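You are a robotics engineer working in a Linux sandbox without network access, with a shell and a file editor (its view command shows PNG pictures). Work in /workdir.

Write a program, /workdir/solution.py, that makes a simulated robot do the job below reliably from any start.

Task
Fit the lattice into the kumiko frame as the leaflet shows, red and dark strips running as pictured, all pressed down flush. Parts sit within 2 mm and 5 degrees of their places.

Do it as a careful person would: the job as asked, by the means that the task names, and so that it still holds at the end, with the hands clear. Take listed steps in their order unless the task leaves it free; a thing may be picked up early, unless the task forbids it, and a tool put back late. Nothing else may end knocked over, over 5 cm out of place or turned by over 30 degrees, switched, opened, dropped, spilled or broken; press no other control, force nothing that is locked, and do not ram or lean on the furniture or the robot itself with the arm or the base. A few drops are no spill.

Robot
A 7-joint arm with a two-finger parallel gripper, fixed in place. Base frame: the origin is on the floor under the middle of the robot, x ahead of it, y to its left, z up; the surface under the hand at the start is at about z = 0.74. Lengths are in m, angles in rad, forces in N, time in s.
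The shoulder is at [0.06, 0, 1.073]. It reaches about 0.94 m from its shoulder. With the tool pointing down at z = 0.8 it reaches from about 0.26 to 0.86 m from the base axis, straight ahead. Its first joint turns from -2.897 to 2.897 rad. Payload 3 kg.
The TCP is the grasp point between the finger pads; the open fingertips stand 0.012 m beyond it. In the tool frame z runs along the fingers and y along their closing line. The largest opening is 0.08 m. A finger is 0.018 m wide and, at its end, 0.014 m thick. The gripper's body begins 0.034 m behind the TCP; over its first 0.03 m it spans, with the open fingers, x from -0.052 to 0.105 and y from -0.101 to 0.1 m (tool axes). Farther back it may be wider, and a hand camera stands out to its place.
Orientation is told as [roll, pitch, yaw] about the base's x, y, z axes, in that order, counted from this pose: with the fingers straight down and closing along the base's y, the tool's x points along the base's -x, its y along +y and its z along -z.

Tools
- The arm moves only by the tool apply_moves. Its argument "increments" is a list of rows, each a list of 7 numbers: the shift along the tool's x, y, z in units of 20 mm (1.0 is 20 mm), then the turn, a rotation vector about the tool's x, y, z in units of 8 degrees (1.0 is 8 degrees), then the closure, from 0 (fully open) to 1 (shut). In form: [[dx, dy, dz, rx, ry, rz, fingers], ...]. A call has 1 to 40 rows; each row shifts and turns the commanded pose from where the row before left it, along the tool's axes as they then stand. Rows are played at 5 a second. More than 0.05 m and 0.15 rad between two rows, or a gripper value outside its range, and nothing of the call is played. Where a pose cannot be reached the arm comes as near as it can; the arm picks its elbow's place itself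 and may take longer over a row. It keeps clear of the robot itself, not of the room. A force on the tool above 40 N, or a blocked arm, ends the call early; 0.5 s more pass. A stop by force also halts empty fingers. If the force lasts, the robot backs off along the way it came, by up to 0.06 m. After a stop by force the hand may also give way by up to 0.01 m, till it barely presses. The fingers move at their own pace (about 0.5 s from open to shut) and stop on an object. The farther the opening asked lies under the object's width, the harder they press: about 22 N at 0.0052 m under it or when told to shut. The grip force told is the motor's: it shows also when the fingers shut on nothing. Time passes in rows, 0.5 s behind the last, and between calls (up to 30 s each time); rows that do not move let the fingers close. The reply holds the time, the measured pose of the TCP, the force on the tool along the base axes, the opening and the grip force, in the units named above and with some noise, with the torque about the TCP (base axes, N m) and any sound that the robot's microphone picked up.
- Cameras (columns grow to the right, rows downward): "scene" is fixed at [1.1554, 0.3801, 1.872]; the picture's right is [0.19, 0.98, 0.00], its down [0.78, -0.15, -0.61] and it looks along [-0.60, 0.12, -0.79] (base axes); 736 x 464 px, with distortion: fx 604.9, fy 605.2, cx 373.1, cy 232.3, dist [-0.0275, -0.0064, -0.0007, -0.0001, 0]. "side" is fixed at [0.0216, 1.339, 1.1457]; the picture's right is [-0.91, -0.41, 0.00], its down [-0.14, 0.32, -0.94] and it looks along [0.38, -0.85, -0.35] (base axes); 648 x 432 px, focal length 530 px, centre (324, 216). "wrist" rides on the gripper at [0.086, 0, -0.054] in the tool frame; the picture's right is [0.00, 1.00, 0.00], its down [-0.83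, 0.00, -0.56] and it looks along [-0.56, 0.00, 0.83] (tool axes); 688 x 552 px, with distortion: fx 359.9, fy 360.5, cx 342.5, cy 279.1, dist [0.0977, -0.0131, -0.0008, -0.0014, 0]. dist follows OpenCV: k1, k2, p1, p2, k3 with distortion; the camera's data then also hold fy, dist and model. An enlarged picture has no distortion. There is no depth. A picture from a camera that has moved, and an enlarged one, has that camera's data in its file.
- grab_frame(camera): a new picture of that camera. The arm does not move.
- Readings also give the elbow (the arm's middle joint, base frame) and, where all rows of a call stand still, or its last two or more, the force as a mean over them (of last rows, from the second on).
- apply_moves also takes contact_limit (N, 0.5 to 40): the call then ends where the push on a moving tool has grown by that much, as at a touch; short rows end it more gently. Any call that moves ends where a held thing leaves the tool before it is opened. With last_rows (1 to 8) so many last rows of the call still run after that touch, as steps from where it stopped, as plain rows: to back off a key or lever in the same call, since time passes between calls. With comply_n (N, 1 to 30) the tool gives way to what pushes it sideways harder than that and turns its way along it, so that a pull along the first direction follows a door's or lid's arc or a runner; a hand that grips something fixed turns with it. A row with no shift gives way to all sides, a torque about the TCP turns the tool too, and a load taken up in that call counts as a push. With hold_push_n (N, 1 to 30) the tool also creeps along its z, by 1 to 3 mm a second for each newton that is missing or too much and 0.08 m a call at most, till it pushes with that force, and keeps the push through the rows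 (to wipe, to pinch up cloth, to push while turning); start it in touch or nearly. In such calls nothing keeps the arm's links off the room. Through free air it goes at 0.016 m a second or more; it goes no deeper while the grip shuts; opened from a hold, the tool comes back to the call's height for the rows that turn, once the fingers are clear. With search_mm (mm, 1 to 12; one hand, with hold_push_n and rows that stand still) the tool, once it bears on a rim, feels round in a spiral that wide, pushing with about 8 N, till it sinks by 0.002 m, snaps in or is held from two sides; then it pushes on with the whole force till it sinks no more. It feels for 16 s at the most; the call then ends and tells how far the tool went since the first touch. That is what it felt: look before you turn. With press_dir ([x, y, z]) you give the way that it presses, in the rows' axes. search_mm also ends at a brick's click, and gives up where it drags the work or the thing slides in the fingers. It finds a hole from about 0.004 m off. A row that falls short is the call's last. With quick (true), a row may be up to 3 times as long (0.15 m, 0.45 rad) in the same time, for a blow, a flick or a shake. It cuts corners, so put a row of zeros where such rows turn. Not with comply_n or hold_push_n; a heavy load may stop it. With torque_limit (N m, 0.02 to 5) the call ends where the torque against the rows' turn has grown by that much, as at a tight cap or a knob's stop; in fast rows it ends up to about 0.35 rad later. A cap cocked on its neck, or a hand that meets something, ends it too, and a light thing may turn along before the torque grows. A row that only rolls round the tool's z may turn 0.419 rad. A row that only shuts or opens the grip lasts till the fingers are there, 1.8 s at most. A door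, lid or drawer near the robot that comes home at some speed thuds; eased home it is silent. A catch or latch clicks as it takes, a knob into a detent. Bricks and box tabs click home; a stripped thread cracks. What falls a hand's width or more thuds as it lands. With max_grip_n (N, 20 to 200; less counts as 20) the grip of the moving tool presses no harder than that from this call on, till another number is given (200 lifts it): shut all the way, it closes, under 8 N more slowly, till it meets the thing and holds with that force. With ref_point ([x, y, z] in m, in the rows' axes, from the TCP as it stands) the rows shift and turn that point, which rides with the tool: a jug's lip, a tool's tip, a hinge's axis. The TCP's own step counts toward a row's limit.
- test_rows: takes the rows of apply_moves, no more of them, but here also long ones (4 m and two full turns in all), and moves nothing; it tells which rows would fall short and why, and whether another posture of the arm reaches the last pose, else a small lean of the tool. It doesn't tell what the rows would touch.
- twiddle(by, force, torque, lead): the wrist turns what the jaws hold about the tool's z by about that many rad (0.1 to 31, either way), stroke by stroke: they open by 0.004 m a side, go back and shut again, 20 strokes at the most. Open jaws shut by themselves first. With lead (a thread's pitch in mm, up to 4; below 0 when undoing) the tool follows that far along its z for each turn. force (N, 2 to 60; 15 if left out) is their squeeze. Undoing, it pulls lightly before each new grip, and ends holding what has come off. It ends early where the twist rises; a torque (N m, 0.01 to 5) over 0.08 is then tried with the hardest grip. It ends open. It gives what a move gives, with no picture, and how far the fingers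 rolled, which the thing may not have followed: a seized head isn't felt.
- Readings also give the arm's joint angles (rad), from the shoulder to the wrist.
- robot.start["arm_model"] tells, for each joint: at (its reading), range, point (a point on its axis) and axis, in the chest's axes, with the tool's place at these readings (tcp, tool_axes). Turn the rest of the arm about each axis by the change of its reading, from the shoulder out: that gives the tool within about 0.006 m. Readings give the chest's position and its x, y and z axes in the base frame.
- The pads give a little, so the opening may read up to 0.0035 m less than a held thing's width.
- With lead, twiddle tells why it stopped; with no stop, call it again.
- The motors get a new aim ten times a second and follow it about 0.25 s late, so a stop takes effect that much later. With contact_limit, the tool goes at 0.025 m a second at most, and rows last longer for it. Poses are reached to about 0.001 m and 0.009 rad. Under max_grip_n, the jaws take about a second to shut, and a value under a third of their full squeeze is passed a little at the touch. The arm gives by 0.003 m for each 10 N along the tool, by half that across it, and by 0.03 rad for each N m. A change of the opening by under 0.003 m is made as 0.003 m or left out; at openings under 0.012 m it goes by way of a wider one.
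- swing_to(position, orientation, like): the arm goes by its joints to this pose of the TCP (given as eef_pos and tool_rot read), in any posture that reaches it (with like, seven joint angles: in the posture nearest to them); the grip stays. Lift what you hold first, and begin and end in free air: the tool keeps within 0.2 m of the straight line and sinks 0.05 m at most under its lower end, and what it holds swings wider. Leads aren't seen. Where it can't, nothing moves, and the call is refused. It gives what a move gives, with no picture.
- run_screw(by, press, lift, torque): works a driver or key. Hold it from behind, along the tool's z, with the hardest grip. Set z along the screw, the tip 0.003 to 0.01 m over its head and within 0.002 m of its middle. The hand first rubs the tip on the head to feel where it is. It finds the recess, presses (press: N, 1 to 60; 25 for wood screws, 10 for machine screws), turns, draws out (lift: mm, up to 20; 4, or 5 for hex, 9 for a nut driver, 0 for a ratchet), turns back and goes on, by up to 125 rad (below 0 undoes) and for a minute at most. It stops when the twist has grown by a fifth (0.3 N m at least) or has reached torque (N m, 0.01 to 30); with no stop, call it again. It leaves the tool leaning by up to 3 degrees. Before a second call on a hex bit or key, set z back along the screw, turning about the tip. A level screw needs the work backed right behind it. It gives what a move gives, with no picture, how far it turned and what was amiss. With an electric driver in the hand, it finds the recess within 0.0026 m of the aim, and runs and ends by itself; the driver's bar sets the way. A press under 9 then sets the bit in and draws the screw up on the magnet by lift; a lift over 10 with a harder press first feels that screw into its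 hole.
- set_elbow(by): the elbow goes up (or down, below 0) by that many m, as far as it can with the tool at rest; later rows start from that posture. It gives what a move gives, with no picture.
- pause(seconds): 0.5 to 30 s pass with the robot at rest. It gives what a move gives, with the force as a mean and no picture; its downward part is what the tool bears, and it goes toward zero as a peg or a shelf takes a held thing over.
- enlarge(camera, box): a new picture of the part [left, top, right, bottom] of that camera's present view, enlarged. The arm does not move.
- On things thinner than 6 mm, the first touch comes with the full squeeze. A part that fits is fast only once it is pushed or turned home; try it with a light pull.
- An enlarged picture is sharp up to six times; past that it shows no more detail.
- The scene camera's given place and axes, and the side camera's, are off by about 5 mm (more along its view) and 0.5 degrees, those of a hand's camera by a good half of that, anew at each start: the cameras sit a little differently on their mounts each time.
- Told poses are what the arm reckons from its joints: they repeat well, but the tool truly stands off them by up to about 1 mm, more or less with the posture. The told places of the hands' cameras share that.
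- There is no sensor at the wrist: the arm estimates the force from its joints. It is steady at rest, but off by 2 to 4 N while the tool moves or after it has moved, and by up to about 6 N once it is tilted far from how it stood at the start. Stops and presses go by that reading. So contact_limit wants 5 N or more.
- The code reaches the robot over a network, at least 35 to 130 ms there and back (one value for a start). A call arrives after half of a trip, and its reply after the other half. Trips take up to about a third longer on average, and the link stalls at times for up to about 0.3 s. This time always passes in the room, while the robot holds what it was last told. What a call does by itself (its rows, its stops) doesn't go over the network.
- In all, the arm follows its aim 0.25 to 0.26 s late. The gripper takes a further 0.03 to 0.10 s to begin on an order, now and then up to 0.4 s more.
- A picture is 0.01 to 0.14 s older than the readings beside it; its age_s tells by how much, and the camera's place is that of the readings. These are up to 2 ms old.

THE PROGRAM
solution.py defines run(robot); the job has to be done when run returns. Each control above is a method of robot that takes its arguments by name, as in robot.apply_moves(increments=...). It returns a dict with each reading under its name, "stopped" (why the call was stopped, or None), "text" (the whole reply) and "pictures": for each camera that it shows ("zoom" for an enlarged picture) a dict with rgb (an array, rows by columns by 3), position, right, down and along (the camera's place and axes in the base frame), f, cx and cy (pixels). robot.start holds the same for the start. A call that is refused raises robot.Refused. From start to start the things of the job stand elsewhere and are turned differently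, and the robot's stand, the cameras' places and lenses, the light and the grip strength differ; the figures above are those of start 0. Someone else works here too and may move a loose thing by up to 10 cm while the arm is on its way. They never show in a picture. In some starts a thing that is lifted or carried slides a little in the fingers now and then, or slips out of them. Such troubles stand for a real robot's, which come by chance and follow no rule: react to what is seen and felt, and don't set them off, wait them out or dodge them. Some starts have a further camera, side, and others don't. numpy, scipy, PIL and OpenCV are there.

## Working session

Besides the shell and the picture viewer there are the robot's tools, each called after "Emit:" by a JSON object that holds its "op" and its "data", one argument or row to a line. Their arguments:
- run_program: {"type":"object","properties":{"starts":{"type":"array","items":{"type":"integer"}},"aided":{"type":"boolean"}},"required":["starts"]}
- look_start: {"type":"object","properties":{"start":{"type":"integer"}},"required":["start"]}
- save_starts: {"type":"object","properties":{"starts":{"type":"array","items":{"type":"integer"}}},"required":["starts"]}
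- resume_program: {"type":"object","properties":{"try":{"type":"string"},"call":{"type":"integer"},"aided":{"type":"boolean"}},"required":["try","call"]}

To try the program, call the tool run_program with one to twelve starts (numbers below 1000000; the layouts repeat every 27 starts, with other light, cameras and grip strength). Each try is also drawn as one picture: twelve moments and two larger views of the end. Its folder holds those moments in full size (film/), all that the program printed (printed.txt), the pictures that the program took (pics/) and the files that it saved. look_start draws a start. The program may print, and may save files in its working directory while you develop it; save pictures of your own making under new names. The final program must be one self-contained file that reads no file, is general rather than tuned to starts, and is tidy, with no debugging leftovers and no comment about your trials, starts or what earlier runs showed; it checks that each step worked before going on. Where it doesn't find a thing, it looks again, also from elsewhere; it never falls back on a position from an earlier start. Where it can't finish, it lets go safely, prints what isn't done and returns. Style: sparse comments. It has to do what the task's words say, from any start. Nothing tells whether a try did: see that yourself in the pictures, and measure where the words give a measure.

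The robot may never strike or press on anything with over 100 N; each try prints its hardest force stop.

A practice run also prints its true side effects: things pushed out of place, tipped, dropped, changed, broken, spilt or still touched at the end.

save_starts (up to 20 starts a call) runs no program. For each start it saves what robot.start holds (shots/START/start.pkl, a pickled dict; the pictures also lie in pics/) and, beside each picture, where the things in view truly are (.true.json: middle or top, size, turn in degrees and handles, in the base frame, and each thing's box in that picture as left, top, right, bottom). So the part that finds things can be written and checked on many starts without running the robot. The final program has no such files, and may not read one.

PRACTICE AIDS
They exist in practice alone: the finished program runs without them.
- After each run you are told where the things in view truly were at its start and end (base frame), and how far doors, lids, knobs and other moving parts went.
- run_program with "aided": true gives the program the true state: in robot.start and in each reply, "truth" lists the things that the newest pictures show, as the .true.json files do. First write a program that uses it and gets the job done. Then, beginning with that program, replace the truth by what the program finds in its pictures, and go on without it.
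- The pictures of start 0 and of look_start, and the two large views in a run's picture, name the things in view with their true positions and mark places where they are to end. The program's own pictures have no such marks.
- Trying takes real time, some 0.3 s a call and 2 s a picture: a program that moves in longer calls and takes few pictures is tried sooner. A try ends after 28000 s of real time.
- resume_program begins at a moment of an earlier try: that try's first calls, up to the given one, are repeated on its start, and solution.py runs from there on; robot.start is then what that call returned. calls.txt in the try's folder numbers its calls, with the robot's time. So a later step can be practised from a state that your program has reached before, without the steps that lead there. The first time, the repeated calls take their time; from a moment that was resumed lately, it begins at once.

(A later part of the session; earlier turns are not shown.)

View /tmp/m0.png

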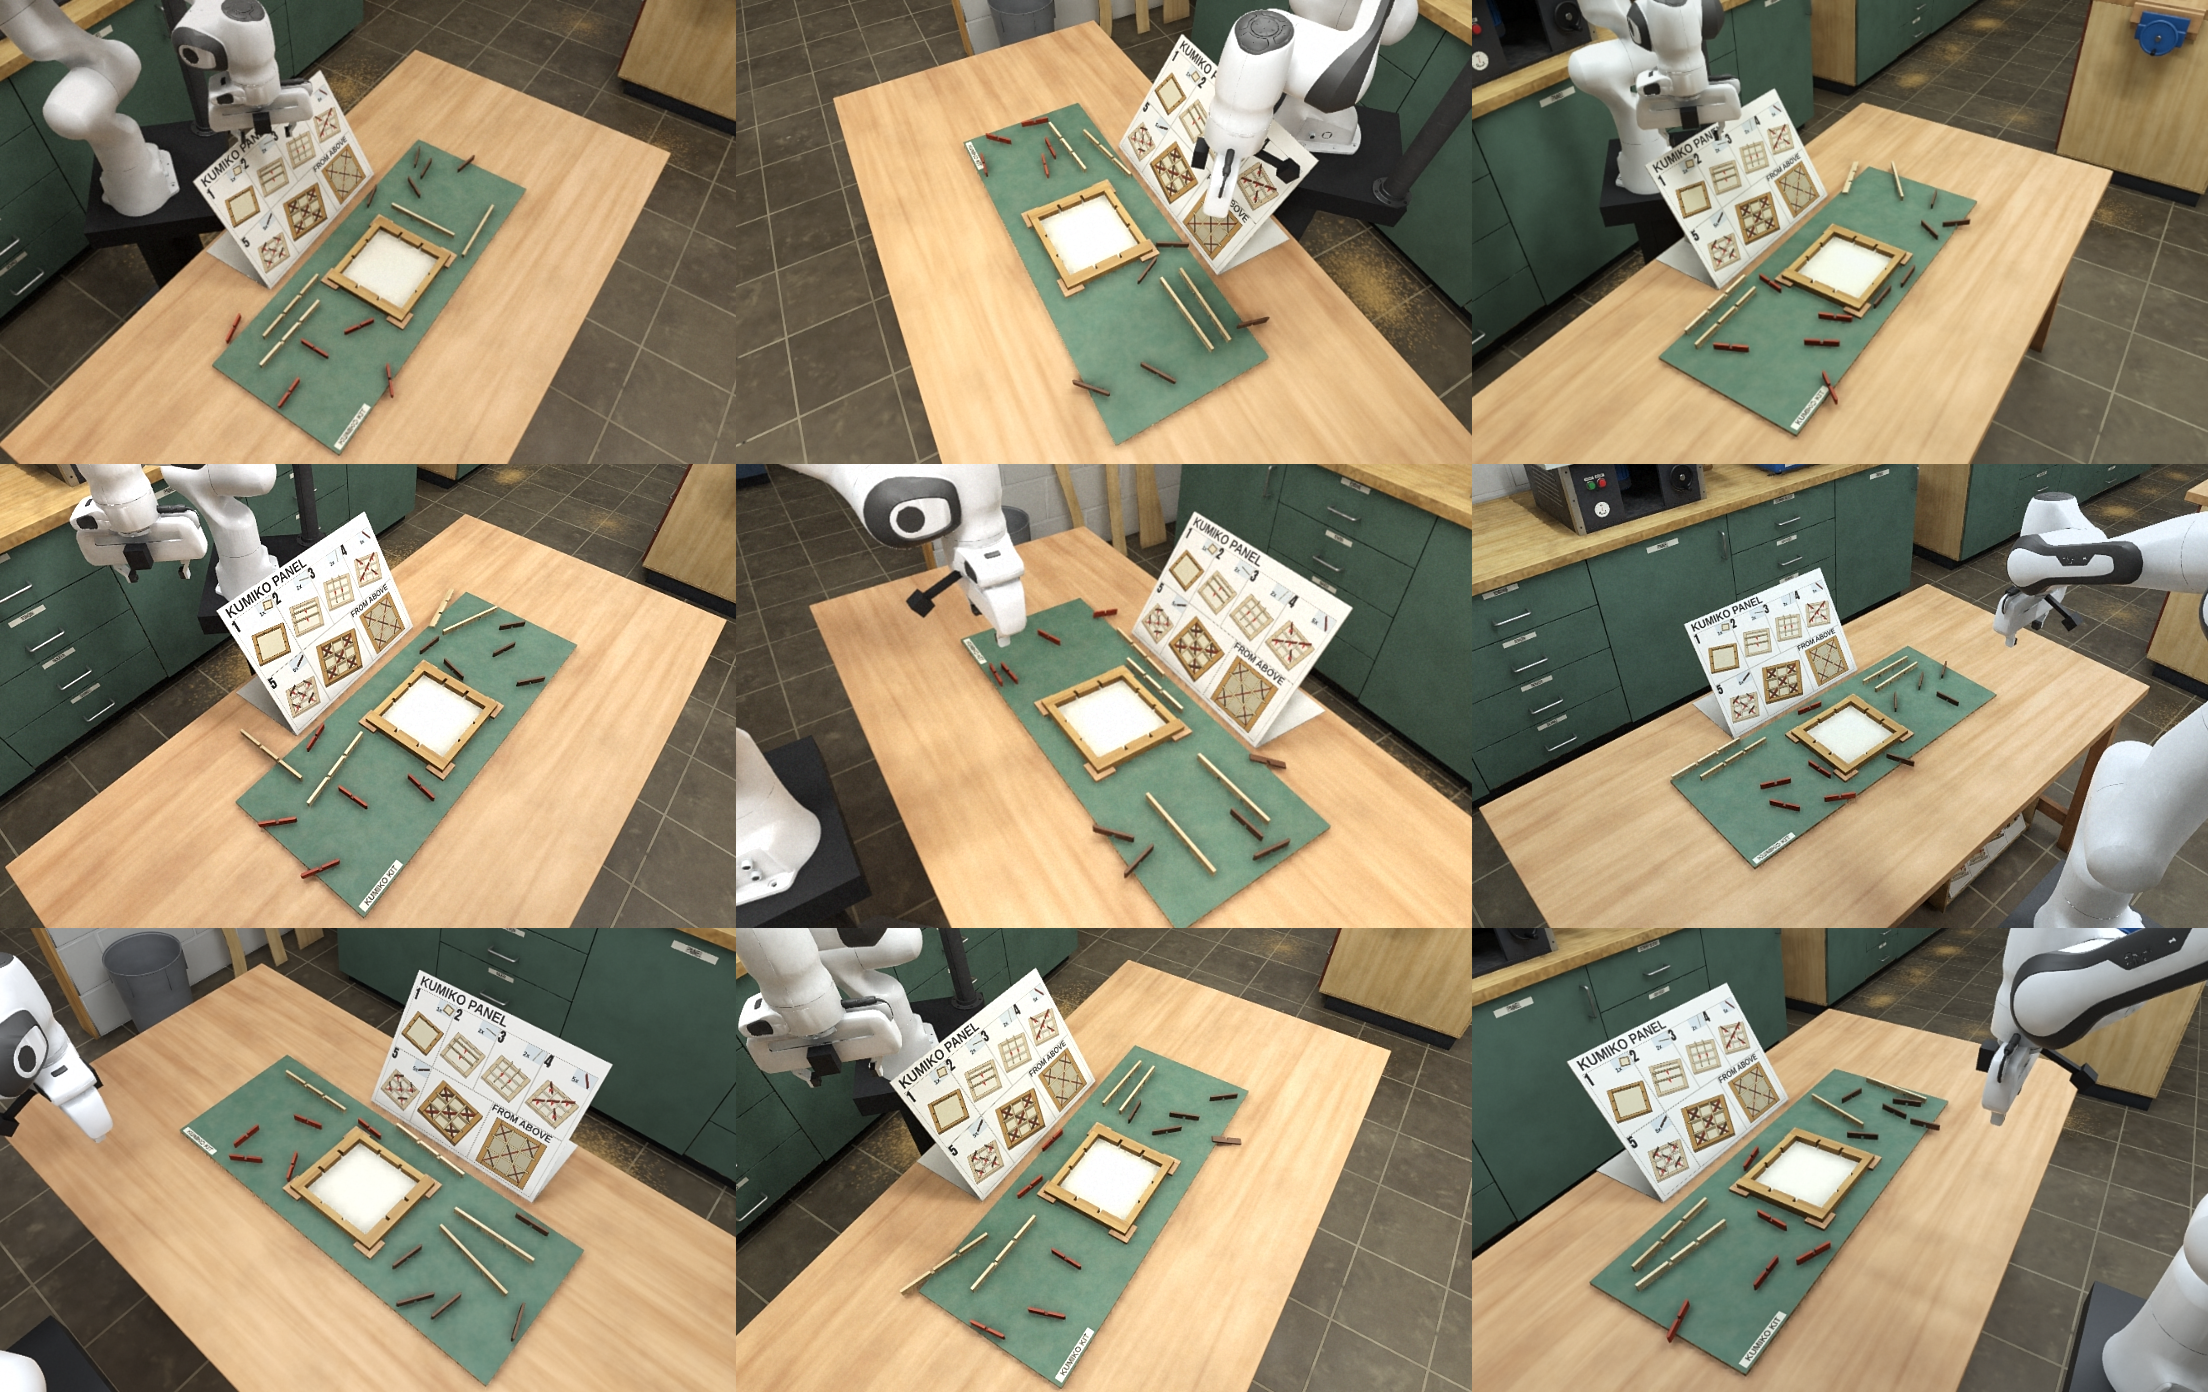

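View /tmp/m1.png

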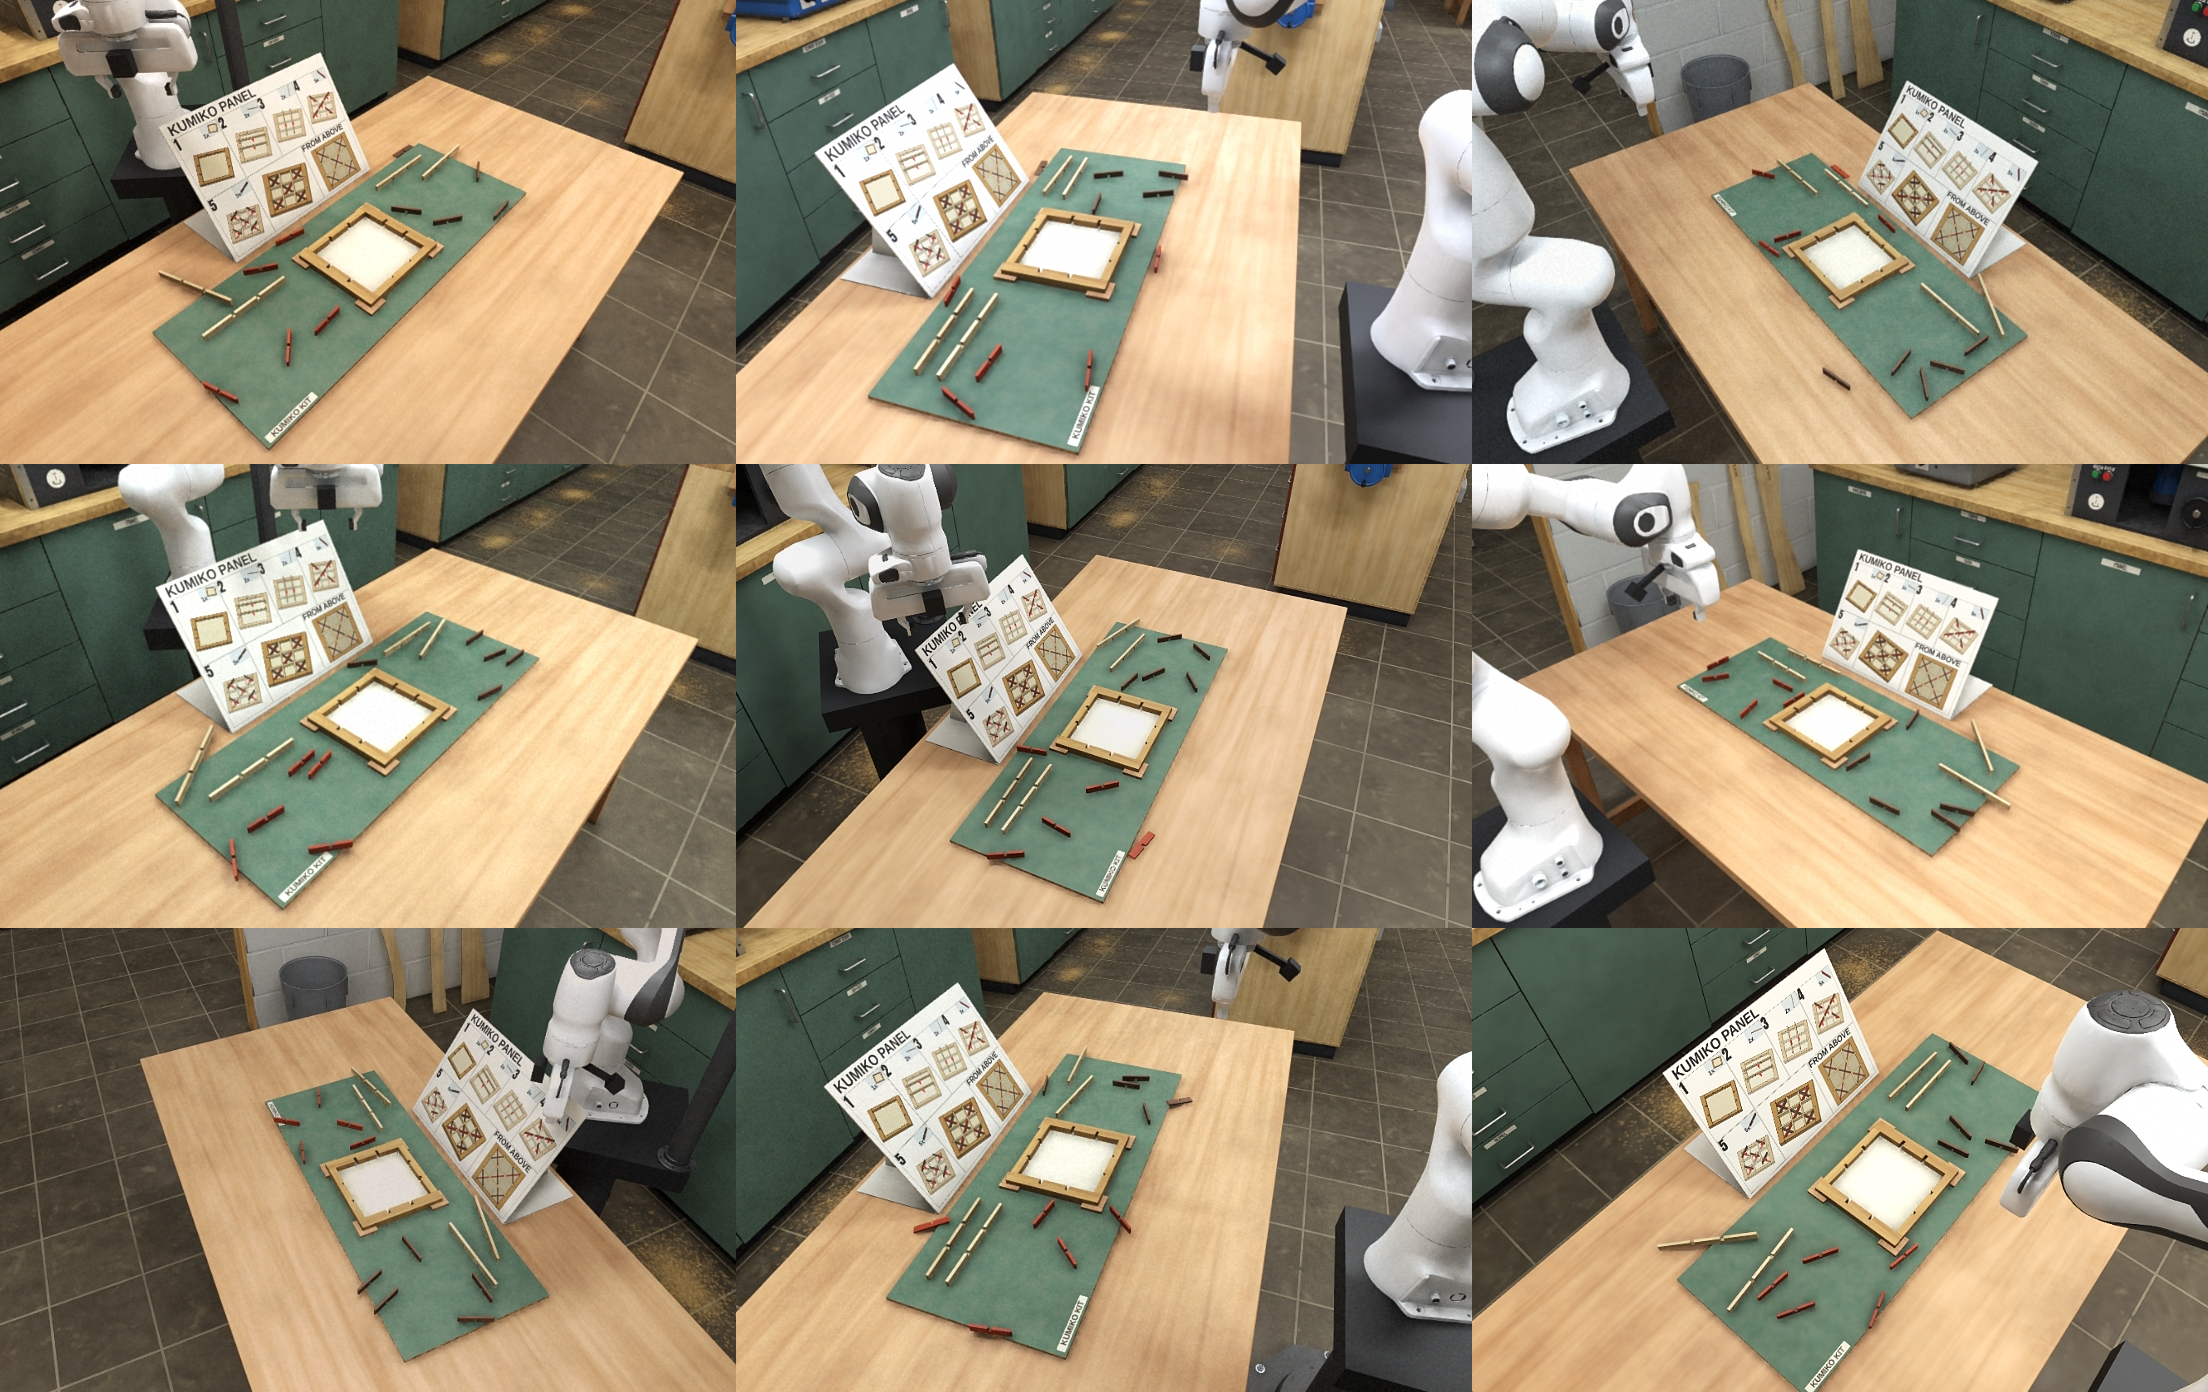

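View /tmp/m2.png

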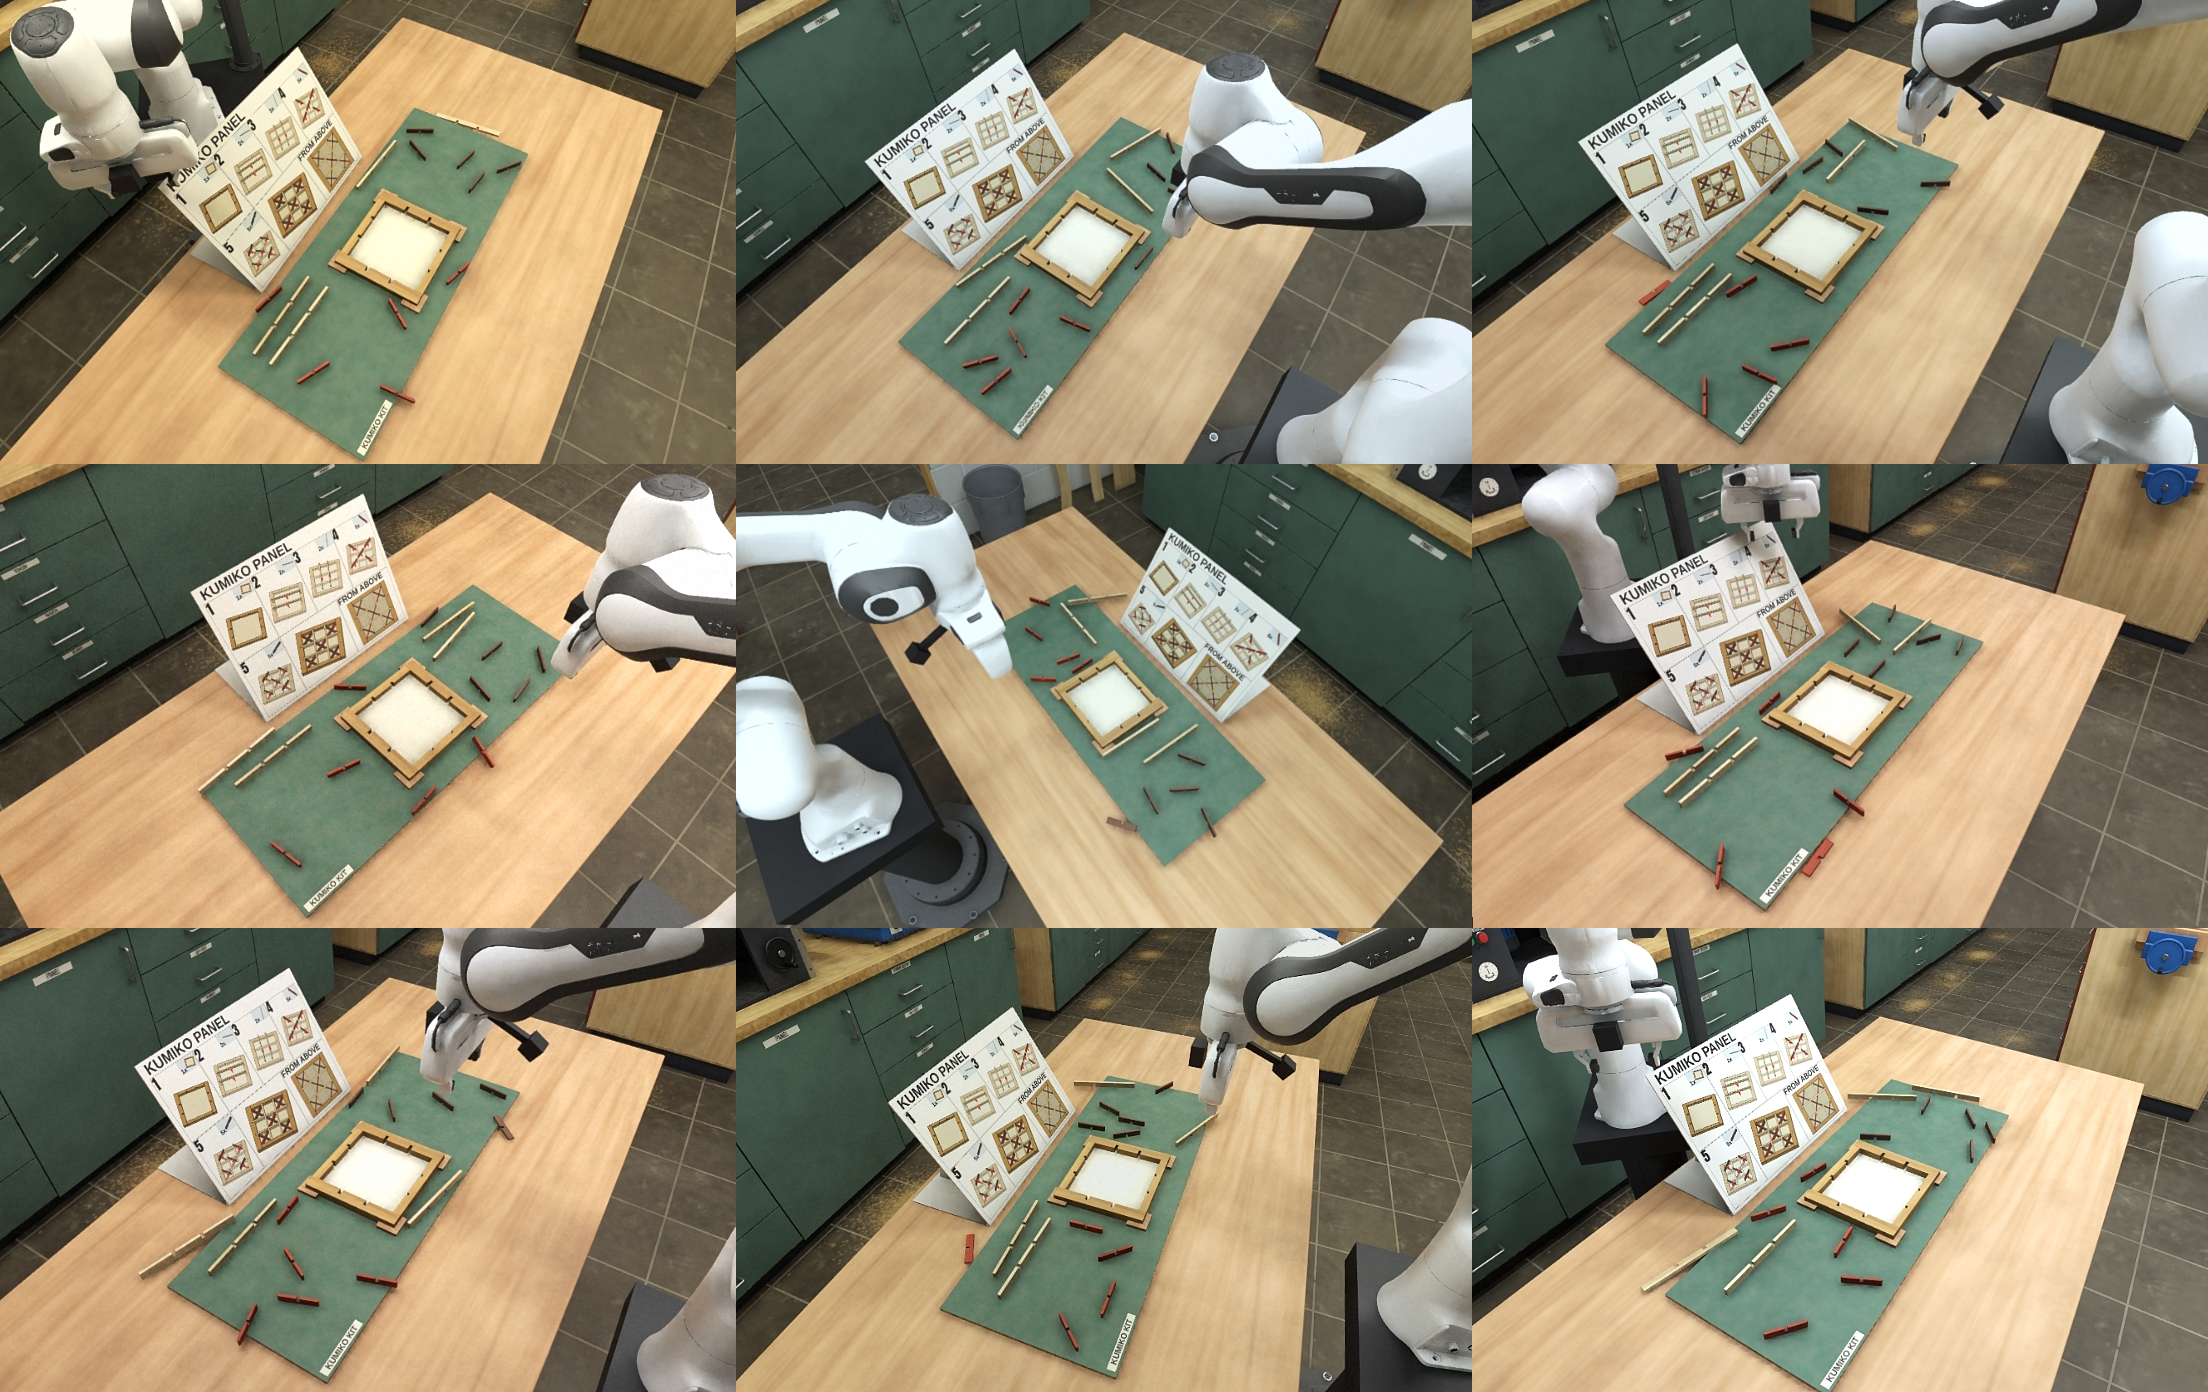

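```bash
cd /workdir; cat > /tmp/a.py <<'E'
import pickle,json,numpy as np,cv2
for s in range(27):
    d=pickle.load(open(f'shots/{s}/start.pkl','rb'))
    T={}
    for c in d['pictures']:
        for t in json.load(open(f'shots/{s}/pics/000_{c}.true.json'))['things']:
            T[(t['name'],tuple(t['centre']))]=t
    for t in T.values():
        if t['tilt']!=0 or t['centre'][2]<0.755 and 'board' not in t['name']: print(s,t)
E
python3 /tmp/a.py
cat > solution.py <<'E'
import numpy as np, cv2
def run(robot):
    s=robot.start
    print(s.get('truth'))
    p=s['pictures']['scene']
    def proj(p,X):
        d=np.array(X)-p['position']
        z=d@p['along']
        return p['cx']+p['f']*(d@p['right'])/z,p['cy']+p['f']*(d@p['down'])/z
    for t in s['truth']:
        if 'leaf' in t['name'] or 'frame' in t['name']:
            for cam in ('scene','side'):
                u,v=proj(s['pictures'][cam],t['centre'])
                w=110 if 'leaf' in t['name'] else 70
                r=robot.enlarge(camera=cam,box=[int(u-w),int(v-w),int(u+w),int(v+w)])
                z=r['pictures']['zoom']
                print({k:(v if k!='rgb' else v.shape) for k,v in z.items()})
                print(r['text'])
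                if 'leaf' in t['name']:
                  for du in (-50,50):
                    for dv in (-50,50):
                        r=robot.enlarge(camera=cam,box=[int(u+du-55),int(v+dv-55),int(u+du+55),int(v+dv+55)])
E
```

```text
0 {'name': 'red padauk strip', 'centre': [0.489, 0.211, 0.747], 'size': [0.07, 0.005, 0.015], 'yaw': 153.0, 'tilt': 0, 'foot_top_z': [0.74, 0.755], 'box': [328, 186, 346, 199]}
1 {'name': 'dark walnut strip', 'centre': [0.11, 0.6, 0.754], 'size': [0.07, 0.005, 0.015], 'yaw': 34.0, 'tilt': 11, 'foot_top_z': [0.74, 0.768], 'box': [290, 184, 311, 190]}
2 {'name': 'short lattice bar', 'centre': [0.186, 0.524, 0.75], 'size': [0.172, 0.006, 0.015], 'yaw': 156.0, 'tilt': 100, 'foot_top_z': [0.74, 0.76], 'box': [467, 288, 568, 358]}
3 {'name': 'long lattice bar', 'centre': [0.612, 0.084, 0.755], 'size': [0.186, 0.006, 0.015], 'yaw': -136.0, 'tilt': 5, 'foot_top_z': [0.74, 0.77], 'box': [266, 204, 328, 216]}
3 {'name': 'short lattice bar', 'centre': [0.201, 0.51, 0.749], 'size': [0.172, 0.006, 0.015], 'yaw': -28.0, 'tilt': 101, 'foot_top_z': [0.74, 0.759], 'box': [463, 297, 592, 349]}
4 {'name': 'red padauk strip', 'centre': [0.847, 0.237, 0.754], 'size': [0.07, 0.005, 0.015], 'yaw': 178.0, 'tilt': 12, 'foot_top_z': [0.74, 0.768], 'box': [183, 272, 203, 278]}
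4 {'name': 'dark walnut strip', 'centre': [0.846, -0.308, 0.749], 'size': [0.07, 0.005, 0.015], 'yaw': 137.0, 'tilt': 99, 'foot_top_z': [0.74, 0.758]}
7 {'name': 'dark walnut strip', 'centre': [0.501, 0.703, 0.748], 'size': [0.07, 0.005, 0.015], 'yaw': 77.0, 'tilt': 96, 'foot_top_z': [0.74, 0.757], 'box': [431, 256, 464, 266]}
9 {'name': 'long lattice bar', 'centre': [0.541, 0.152, 0.755], 'size': [0.186, 0.006, 0.015], 'yaw': -121.0, 'tilt': 5, 'foot_top_z': [0.74, 0.769], 'box': [292, 181, 354, 197]}
9 {'name': 'dark walnut strip', 'centre': [0.098, 0.612, 0.742], 'size': [0.07, 0.005, 0.015], 'yaw': -48.0, 'tilt': 90, 'foot_top_z': [0.74, 0.745], 'box': [490, 314, 532, 342]}
10 {'name': 'dark walnut strip', 'centre': [0.849, -0.364, 0.742], 'size': [0.07, 0.005, 0.015], 'yaw': -83.0, 'tilt': 90, 'foot_top_z': [0.74, 0.745], 'box': [432, 252, 455, 260]}
10 {'name': 'red padauk strip', 'centre': [0.503, -0.09, 0.747], 'size': [0.07, 0.005, 0.015], 'yaw': 96.0, 'tilt': 0, 'foot_top_z': [0.74, 0.755], 'box': [282, 259, 301, 271]}
11 {'name': 'red padauk strip', 'centre': [0.852, 0.272, 0.742], 'size': [0.07, 0.005, 0.015], 'yaw': -89.0, 'tilt': 90, 'foot_top_z': [0.74, 0.745], 'box': [315, 214, 334, 223]}
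11 {'name': 'dark walnut strip', 'centre': [0.453, -0.263, 0.747], 'size': [0.07, 0.005, 0.015], 'yaw': -74.0, 'tilt': 0, 'foot_top_z': [0.74, 0.755], 'box': [211, 347, 247, 380]}
13 {'name': 'red padauk strip', 'centre': [0.775, 0.429, 0.742], 'size': [0.07, 0.005, 0.015], 'yaw': -59.0, 'tilt': 90, 'foot_top_z': [0.74, 0.745], 'box': [163, 234, 174, 247]}
16 {'name': 'red padauk strip', 'centre': [0.898, 0.176, 0.749], 'size': [0.07, 0.005, 0.015], 'yaw': 33.0, 'tilt': 96, 'foot_top_z': [0.74, 0.758], 'box': [291, 200, 308, 207]}
16 {'name': 'dark walnut strip', 'centre': [0.546, -0.35, 0.748], 'size': [0.07, 0.005, 0.015], 'yaw': -137.0, 'tilt': 97, 'foot_top_z': [0.74, 0.756], 'box': [305, 347, 326, 385]}
17 {'name': 'long lattice bar', 'centre': [0.843, 0.198, 0.756], 'size': [0.186, 0.006, 0.015], 'yaw': 45.0, 'tilt': 7, 'foot_top_z': [0.74, 0.771], 'box': [271, 233, 280, 252]}
18 {'name': 'short lattice bar', 'centre': [0.231, 0.704, 0.743], 'size': [0.172, 0.006, 0.015], 'yaw': 51.0, 'tilt': 90, 'foot_top_z': [0.74, 0.746], 'box': [395, 320, 478, 359]}
20 {'name': 'red padauk strip', 'centre': [0.848, 0.202, 0.742], 'size': [0.07, 0.005, 0.015], 'yaw': -98.0, 'tilt': 90, 'foot_top_z': [0.74, 0.745], 'box': [295, 206, 310, 214]}
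21 {'name': 'red padauk strip', 'centre': [0.511, -0.11, 0.756], 'size': [0.07, 0.005, 0.015], 'yaw': -12.0, 'tilt': 15, 'foot_top_z': [0.74, 0.772], 'box': [438, 255, 480, 281]}
22 {'name': 'long lattice bar', 'centre': [0.852, 0.187, 0.755], 'size': [0.186, 0.006, 0.015], 'yaw': -22.0, 'tilt': 5, 'foot_top_z': [0.74, 0.77], 'box': [274, 206, 353, 215]}
22 {'name': 'dark walnut strip', 'centre': [0.497, -0.389, 0.748], 'size': [0.07, 0.005, 0.015], 'yaw': -56.0, 'tilt': 100, 'foot_top_z': [0.74, 0.756], 'box': [297, 368, 359, 385]}
23 {'name': 'red padauk strip', 'centre': [0.791, 0.405, 0.742], 'size': [0.07, 0.005, 0.015], 'yaw': -42.0, 'tilt': 90, 'foot_top_z': [0.74, 0.745], 'box': [82, 269, 112, 281]}
24 {'name': 'long lattice bar', 'centre': [0.859, 0.205, 0.753], 'size': [0.186, 0.006, 0.015], 'yaw': -108.0, 'tilt': 10, 'foot_top_z': [0.74, 0.765], 'box': [307, 199, 327, 222]}
24 {'name': 'dark walnut strip', 'centre': [0.501, -0.377, 0.749], 'size': [0.07, 0.005, 0.015], 'yaw': 142.0, 'tilt': 97, 'foot_top_z': [0.74, 0.758], 'box': [281, 349, 336, 364]}
25 {'name': 'red padauk strip', 'centre': [0.862, 0.156, 0.742], 'size': [0.07, 0.005, 0.015], 'yaw': 121.0, 'tilt': 90, 'foot_top_z': [0.74, 0.745], 'box': [279, 218, 303, 224]}
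26 {'name': 'long lattice bar', 'centre': [0.571, 0.136, 0.749], 'size': [0.186, 0.006, 0.015], 'yaw': -61.0, 'tilt': 100, 'foot_top_z': [0.74, 0.758], 'box': [287, 220, 310, 233]}
```

Emit:
{"op": "run_program", "data": {
  "starts": [12],
  "aided": true
}}

```text
start 12: the program ran to its end; ended at 2 s after 12 calls; force stops 0; side effects: none; picture: runs/003_start12/film.png
truly, at the start (base frame, m): long lattice bar middle [0.646, 0.083, 0.756], turned 170.0 degrees; short lattice bar middle [0.278, 0.518, 0.756], turned 134.0 degrees; long lattice bar middle [0.668, 0.187, 0.756], turned 134.0 degrees; short lattice bar middle [0.282, 0.578, 0.756], turned -29.0 degrees; red padauk strip middle [0.661, 0.272, 0.756], turned 139.0 degrees; dark walnut strip middle [0.369, 0.403, 0.756], turned 98.0 degrees; red padauk strip middle [0.668, 0.305, 0.756], turned 144.0 degrees; dark walnut strip middle [0.359, 0.709, 0.756], turned 118.0 degrees; red padauk strip middle [0.853, 0.173, 0.756], turned 12.0 degrees; dark walnut strip middle [0.285, 0.68, 0.756], turned 132.0 degrees; red padauk strip middle [0.842, 0.319, 0.756], turned -83.0 degrees; dark walnut strip middle [0.492, 0.662, 0.756], turned -61.0 degrees; red padauk strip middle [0.781, 0.216, 0.756], turned -54.0 degrees; dark walnut strip middle [0.374, 0.752, 0.756], turned -50.0 degrees; kumiko leaflet middle [0.345, 0.219, 0.873], turned 134.0 degrees; oak kumiko frame middle [0.544, 0.424, 0.758], turned 135.0 degrees
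truly, at the end (base frame, m): long lattice bar middle [0.646, 0.083, 0.756], turned 170.0 degrees; short lattice bar middle [0.278, 0.518, 0.756], turned 134.0 degrees; long lattice bar middle [0.668, 0.187, 0.756], turned 134.0 degrees; short lattice bar middle [0.282, 0.578, 0.756], turned -29.0 degrees; red padauk strip middle [0.661, 0.272, 0.756], turned 139.0 degrees; dark walnut strip middle [0.369, 0.403, 0.756], turned 98.0 degrees; red padauk strip middle [0.668, 0.305, 0.756], turned 144.0 degrees; dark walnut strip middle [0.359, 0.709, 0.756], turned 118.0 degrees; red padauk strip middle [0.853, 0.173, 0.756], turned 12.0 degrees; dark walnut strip middle [0.285, 0.68, 0.756], turned 132.0 degrees; red padauk strip middle [0.842, 0.319, 0.756], turned -83.0 degrees; dark walnut strip middle [0.492, 0.662, 0.756], turned -61.0 degrees; red padauk strip middle [0.781, 0.216, 0.756], turned -54.0 degrees; dark walnut strip middle [0.374, 0.752, 0.756], turned -50.0 degrees; kumiko leaflet middle [0.345, 0.219, 0.873], turned 134.0 degrees; oak kumiko frame middle [0.544, 0.424, 0.758], turned 135.0 degrees
': [0.359, 0.709, 0.756], 'size': [0.07, 0.005, 0.015], 'yaw': 118.0, 'tilt': 0, 'foot_top_z': [0.749, 0.764]}, {'name': 'red padauk strip', 'centre': [0.853, 0.173, 0.756], 'size': [0.07, 0.005, 0.015], 'yaw': 12.0, 'tilt': 0, 'foot_top_z': [0.749, 0.764]}, {'name': 'dark walnut strip', 'centre': [0.285, 0.68, 0.756], 'size': [0.07, 0.005, 0.015], 'yaw': 132.0, 'tilt': 0, 'foot_top_z': [0.749, 0.764]}, {'name': 'red padauk strip', 'centre': [0.842, 0.319, 0.756], 'size': [0.07, 0.005, 0.015], 'yaw': -83.0, 'tilt': 0, 'foot_top_z': [0.749, 0.764]}, {'name': 'dark walnut strip', 'centre': [0.492, 0.662, 0.756], 'size': [0.07, 0.005, 0.015], 'yaw': -61.0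, 'tilt': 0, 'foot_top_z': [0.749, 0.764]}, {'name': 'red padauk strip', 'centre': [0.781, 0.216, 0.756], 'size': [0.07, 0.005, 0.015], 'yaw': -54.0, 'tilt': 0, 'foot_top_z': [0.749, 0.764]}, {'name': 'dark walnut strip', 'centre': [0.374, 0.752, 0.756], 'size': [0.07, 0.005, 0.015], 'yaw': -50.0, 'tilt': 0, 'foot_top_z': [0.749, 0.764]}, {'name': 'kumiko leaflet', 'centre': [0.345, 0.219, 0.873], 'size': [0.42, 0.193, 0.265], 'yaw': 134.0, 'tilt': 0, 'foot_top_z': [0.74, 1.005]}, {'name': 'oak kumiko frame', 'centre': [0.544, 0.424, 0.758], 'size': [0.21, 0.194, 0.018], 'yaw': 135.0, 'tilt': 0, 'foot_top_z': [0.749, 0.767]}]
{'position': array([1.3227, 0.3331, 1.4514]), 'right': array([0.0939, 0.9956, 0.    ]), 'down': array([ 0.6362, -0.06  , -0.7692]), 'along': array([-0.7658,  0.0723, -0.639 ]), 'f': 1102.7, 'cx': 573.7, 'cy': 400.7, 'age_s': 0.084, 'rgb': (461, 736, 3)}
2.08 times; it has an f, cx and cy of its own
{'position': array([0.3976, 1.2972, 1.2097]), 'right': array([-0.988 , -0.1541,  0.    ]), 'down': array([-0.0629,  0.4031, -0.913 ]), 'along': array([ 0.1407, -0.9021, -0.408 ]), 'f': 1084.9, 'cx': 110.0, 'cy': 339.7, 'age_s': 0.092, 'rgb': (432, 648, 3)}
1.96 times; it has an f, cx and cy of its own
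{'position': array([1.3227, 0.3331, 1.4514]), 'right': array([0.0939, 0.9956, 0.    ]), 'down': array([ 0.6362, -0.06  , -0.7692]), 'along': array([-0.7658,  0.0723, -0.639 ]), 'f': 1743.4, 'cx': 341.8, 'cy': 178.5, 'age_s': 0.081, 'rgb': (461, 736, 3)}
3.29 times; it has an f, cx and cy of its own
{'position': array([0.3976, 1.2972, 1.2097]), 'right': array([-0.988 , -0.1541,  0.    ]), 'down': array([-0.0629,  0.4031, -0.913 ]), 'along': array([ 0.1407, -0.9021, -0.408 ]), 'f': 1704.8, 'cx': 342.5, 'cy': 129.6, 'age_s': 0.076, 'rgb': (432, 648, 3)}
3.09 times; it has an f, cx and cy of its own
```

```bash
cd /workdir; ls -R runs/003_start12; cat runs/003_start12/calls.txt
```

```text
runs/003_start12:
calls.txt
film
film.png
pics
printed.txt
solution.py

runs/003_start12/film:
00_0s.png
01_0s.png
02_0s.png
03_0s.png
04_0s.png
05_0s.png
06_2s.png
07_2s.png
08_2s.png
09_2s.png
10_2s.png
11_2s.png

runs/003_start12/pics:
000_scene.json
000_scene.png
000_side.json
000_side.png
000_wrist.json
000_wrist.png
001_zoom.json
001_zoom.png
002_zoom.json
002_zoom.png
003_zoom.json
003_zoom.png
004_zoom.json
004_zoom.png
005_zoom.json
005_zoom.png
006_zoom.json
006_zoom.png
007_zoom.json
007_zoom.png
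008_zoom.json
008_zoom.png
009_zoom.json
009_zoom.png
010_zoom.json
010_zoom.png
011_zoom.json
011_zoom.png
012_zoom.json
012_zoom.png
1 0.1 s enlarge
2 0.3 s enlarge
3 0.4 s enlarge
4 0.6 s enlarge
5 0.7 s enlarge
6 0.8 s enlarge
7 1.0 s enlarge
8 1.1 s enlarge
9 1.2 s enlarge
10 1.4 s enlarge
11 1.5 s enlarge
12 1.8 s enlarge
```

View /workdir/runs/003_start12/film.png

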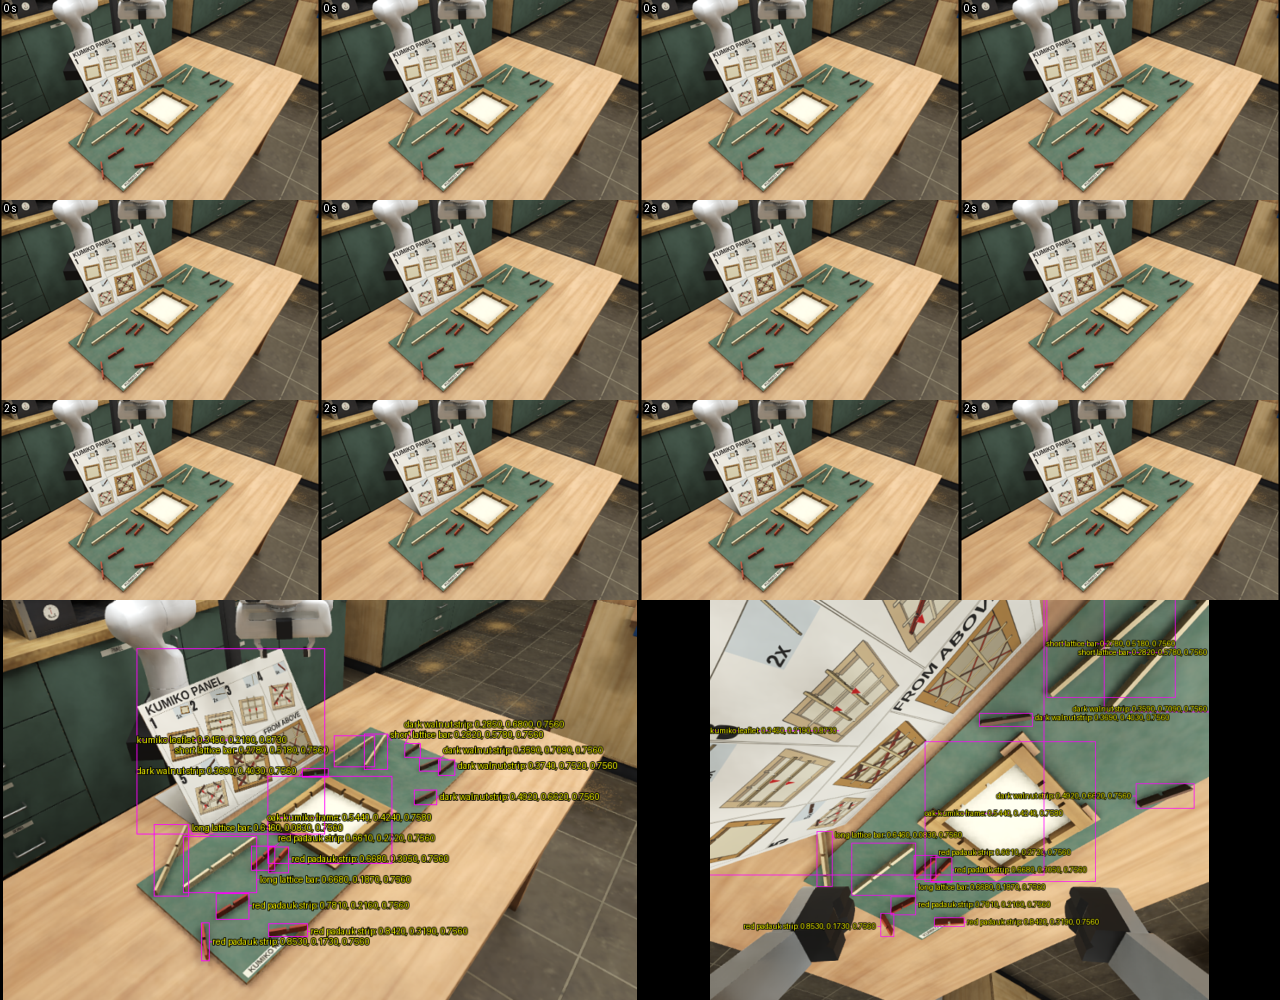

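View /workdir/runs/003_start12/pics/001_zoom.png

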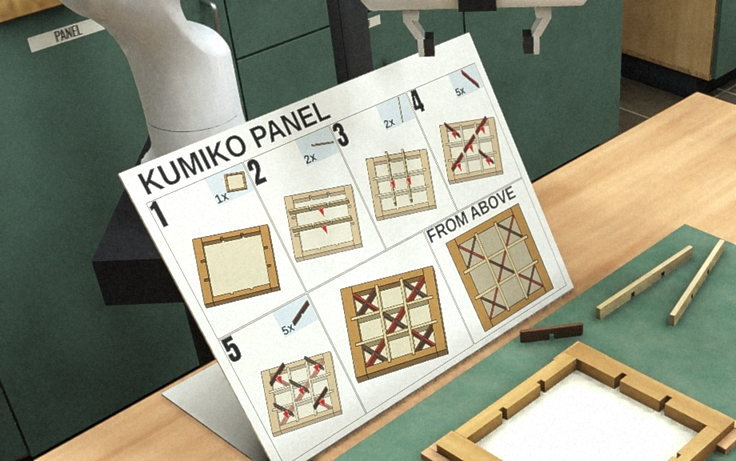

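```bash
cd /workdir/runs/003_start12/pics; python3 -c "
import cv2,numpy as np
I=[cv2.imread(f'{i:03d}_zoom.png') for i in (2,4,3,5)]
cv2.imwrite('/tmp/a.png',np.vstack([np.hstack(I[:2]),np.hstack(I[2:])]))"
```

```text
(no output)
```

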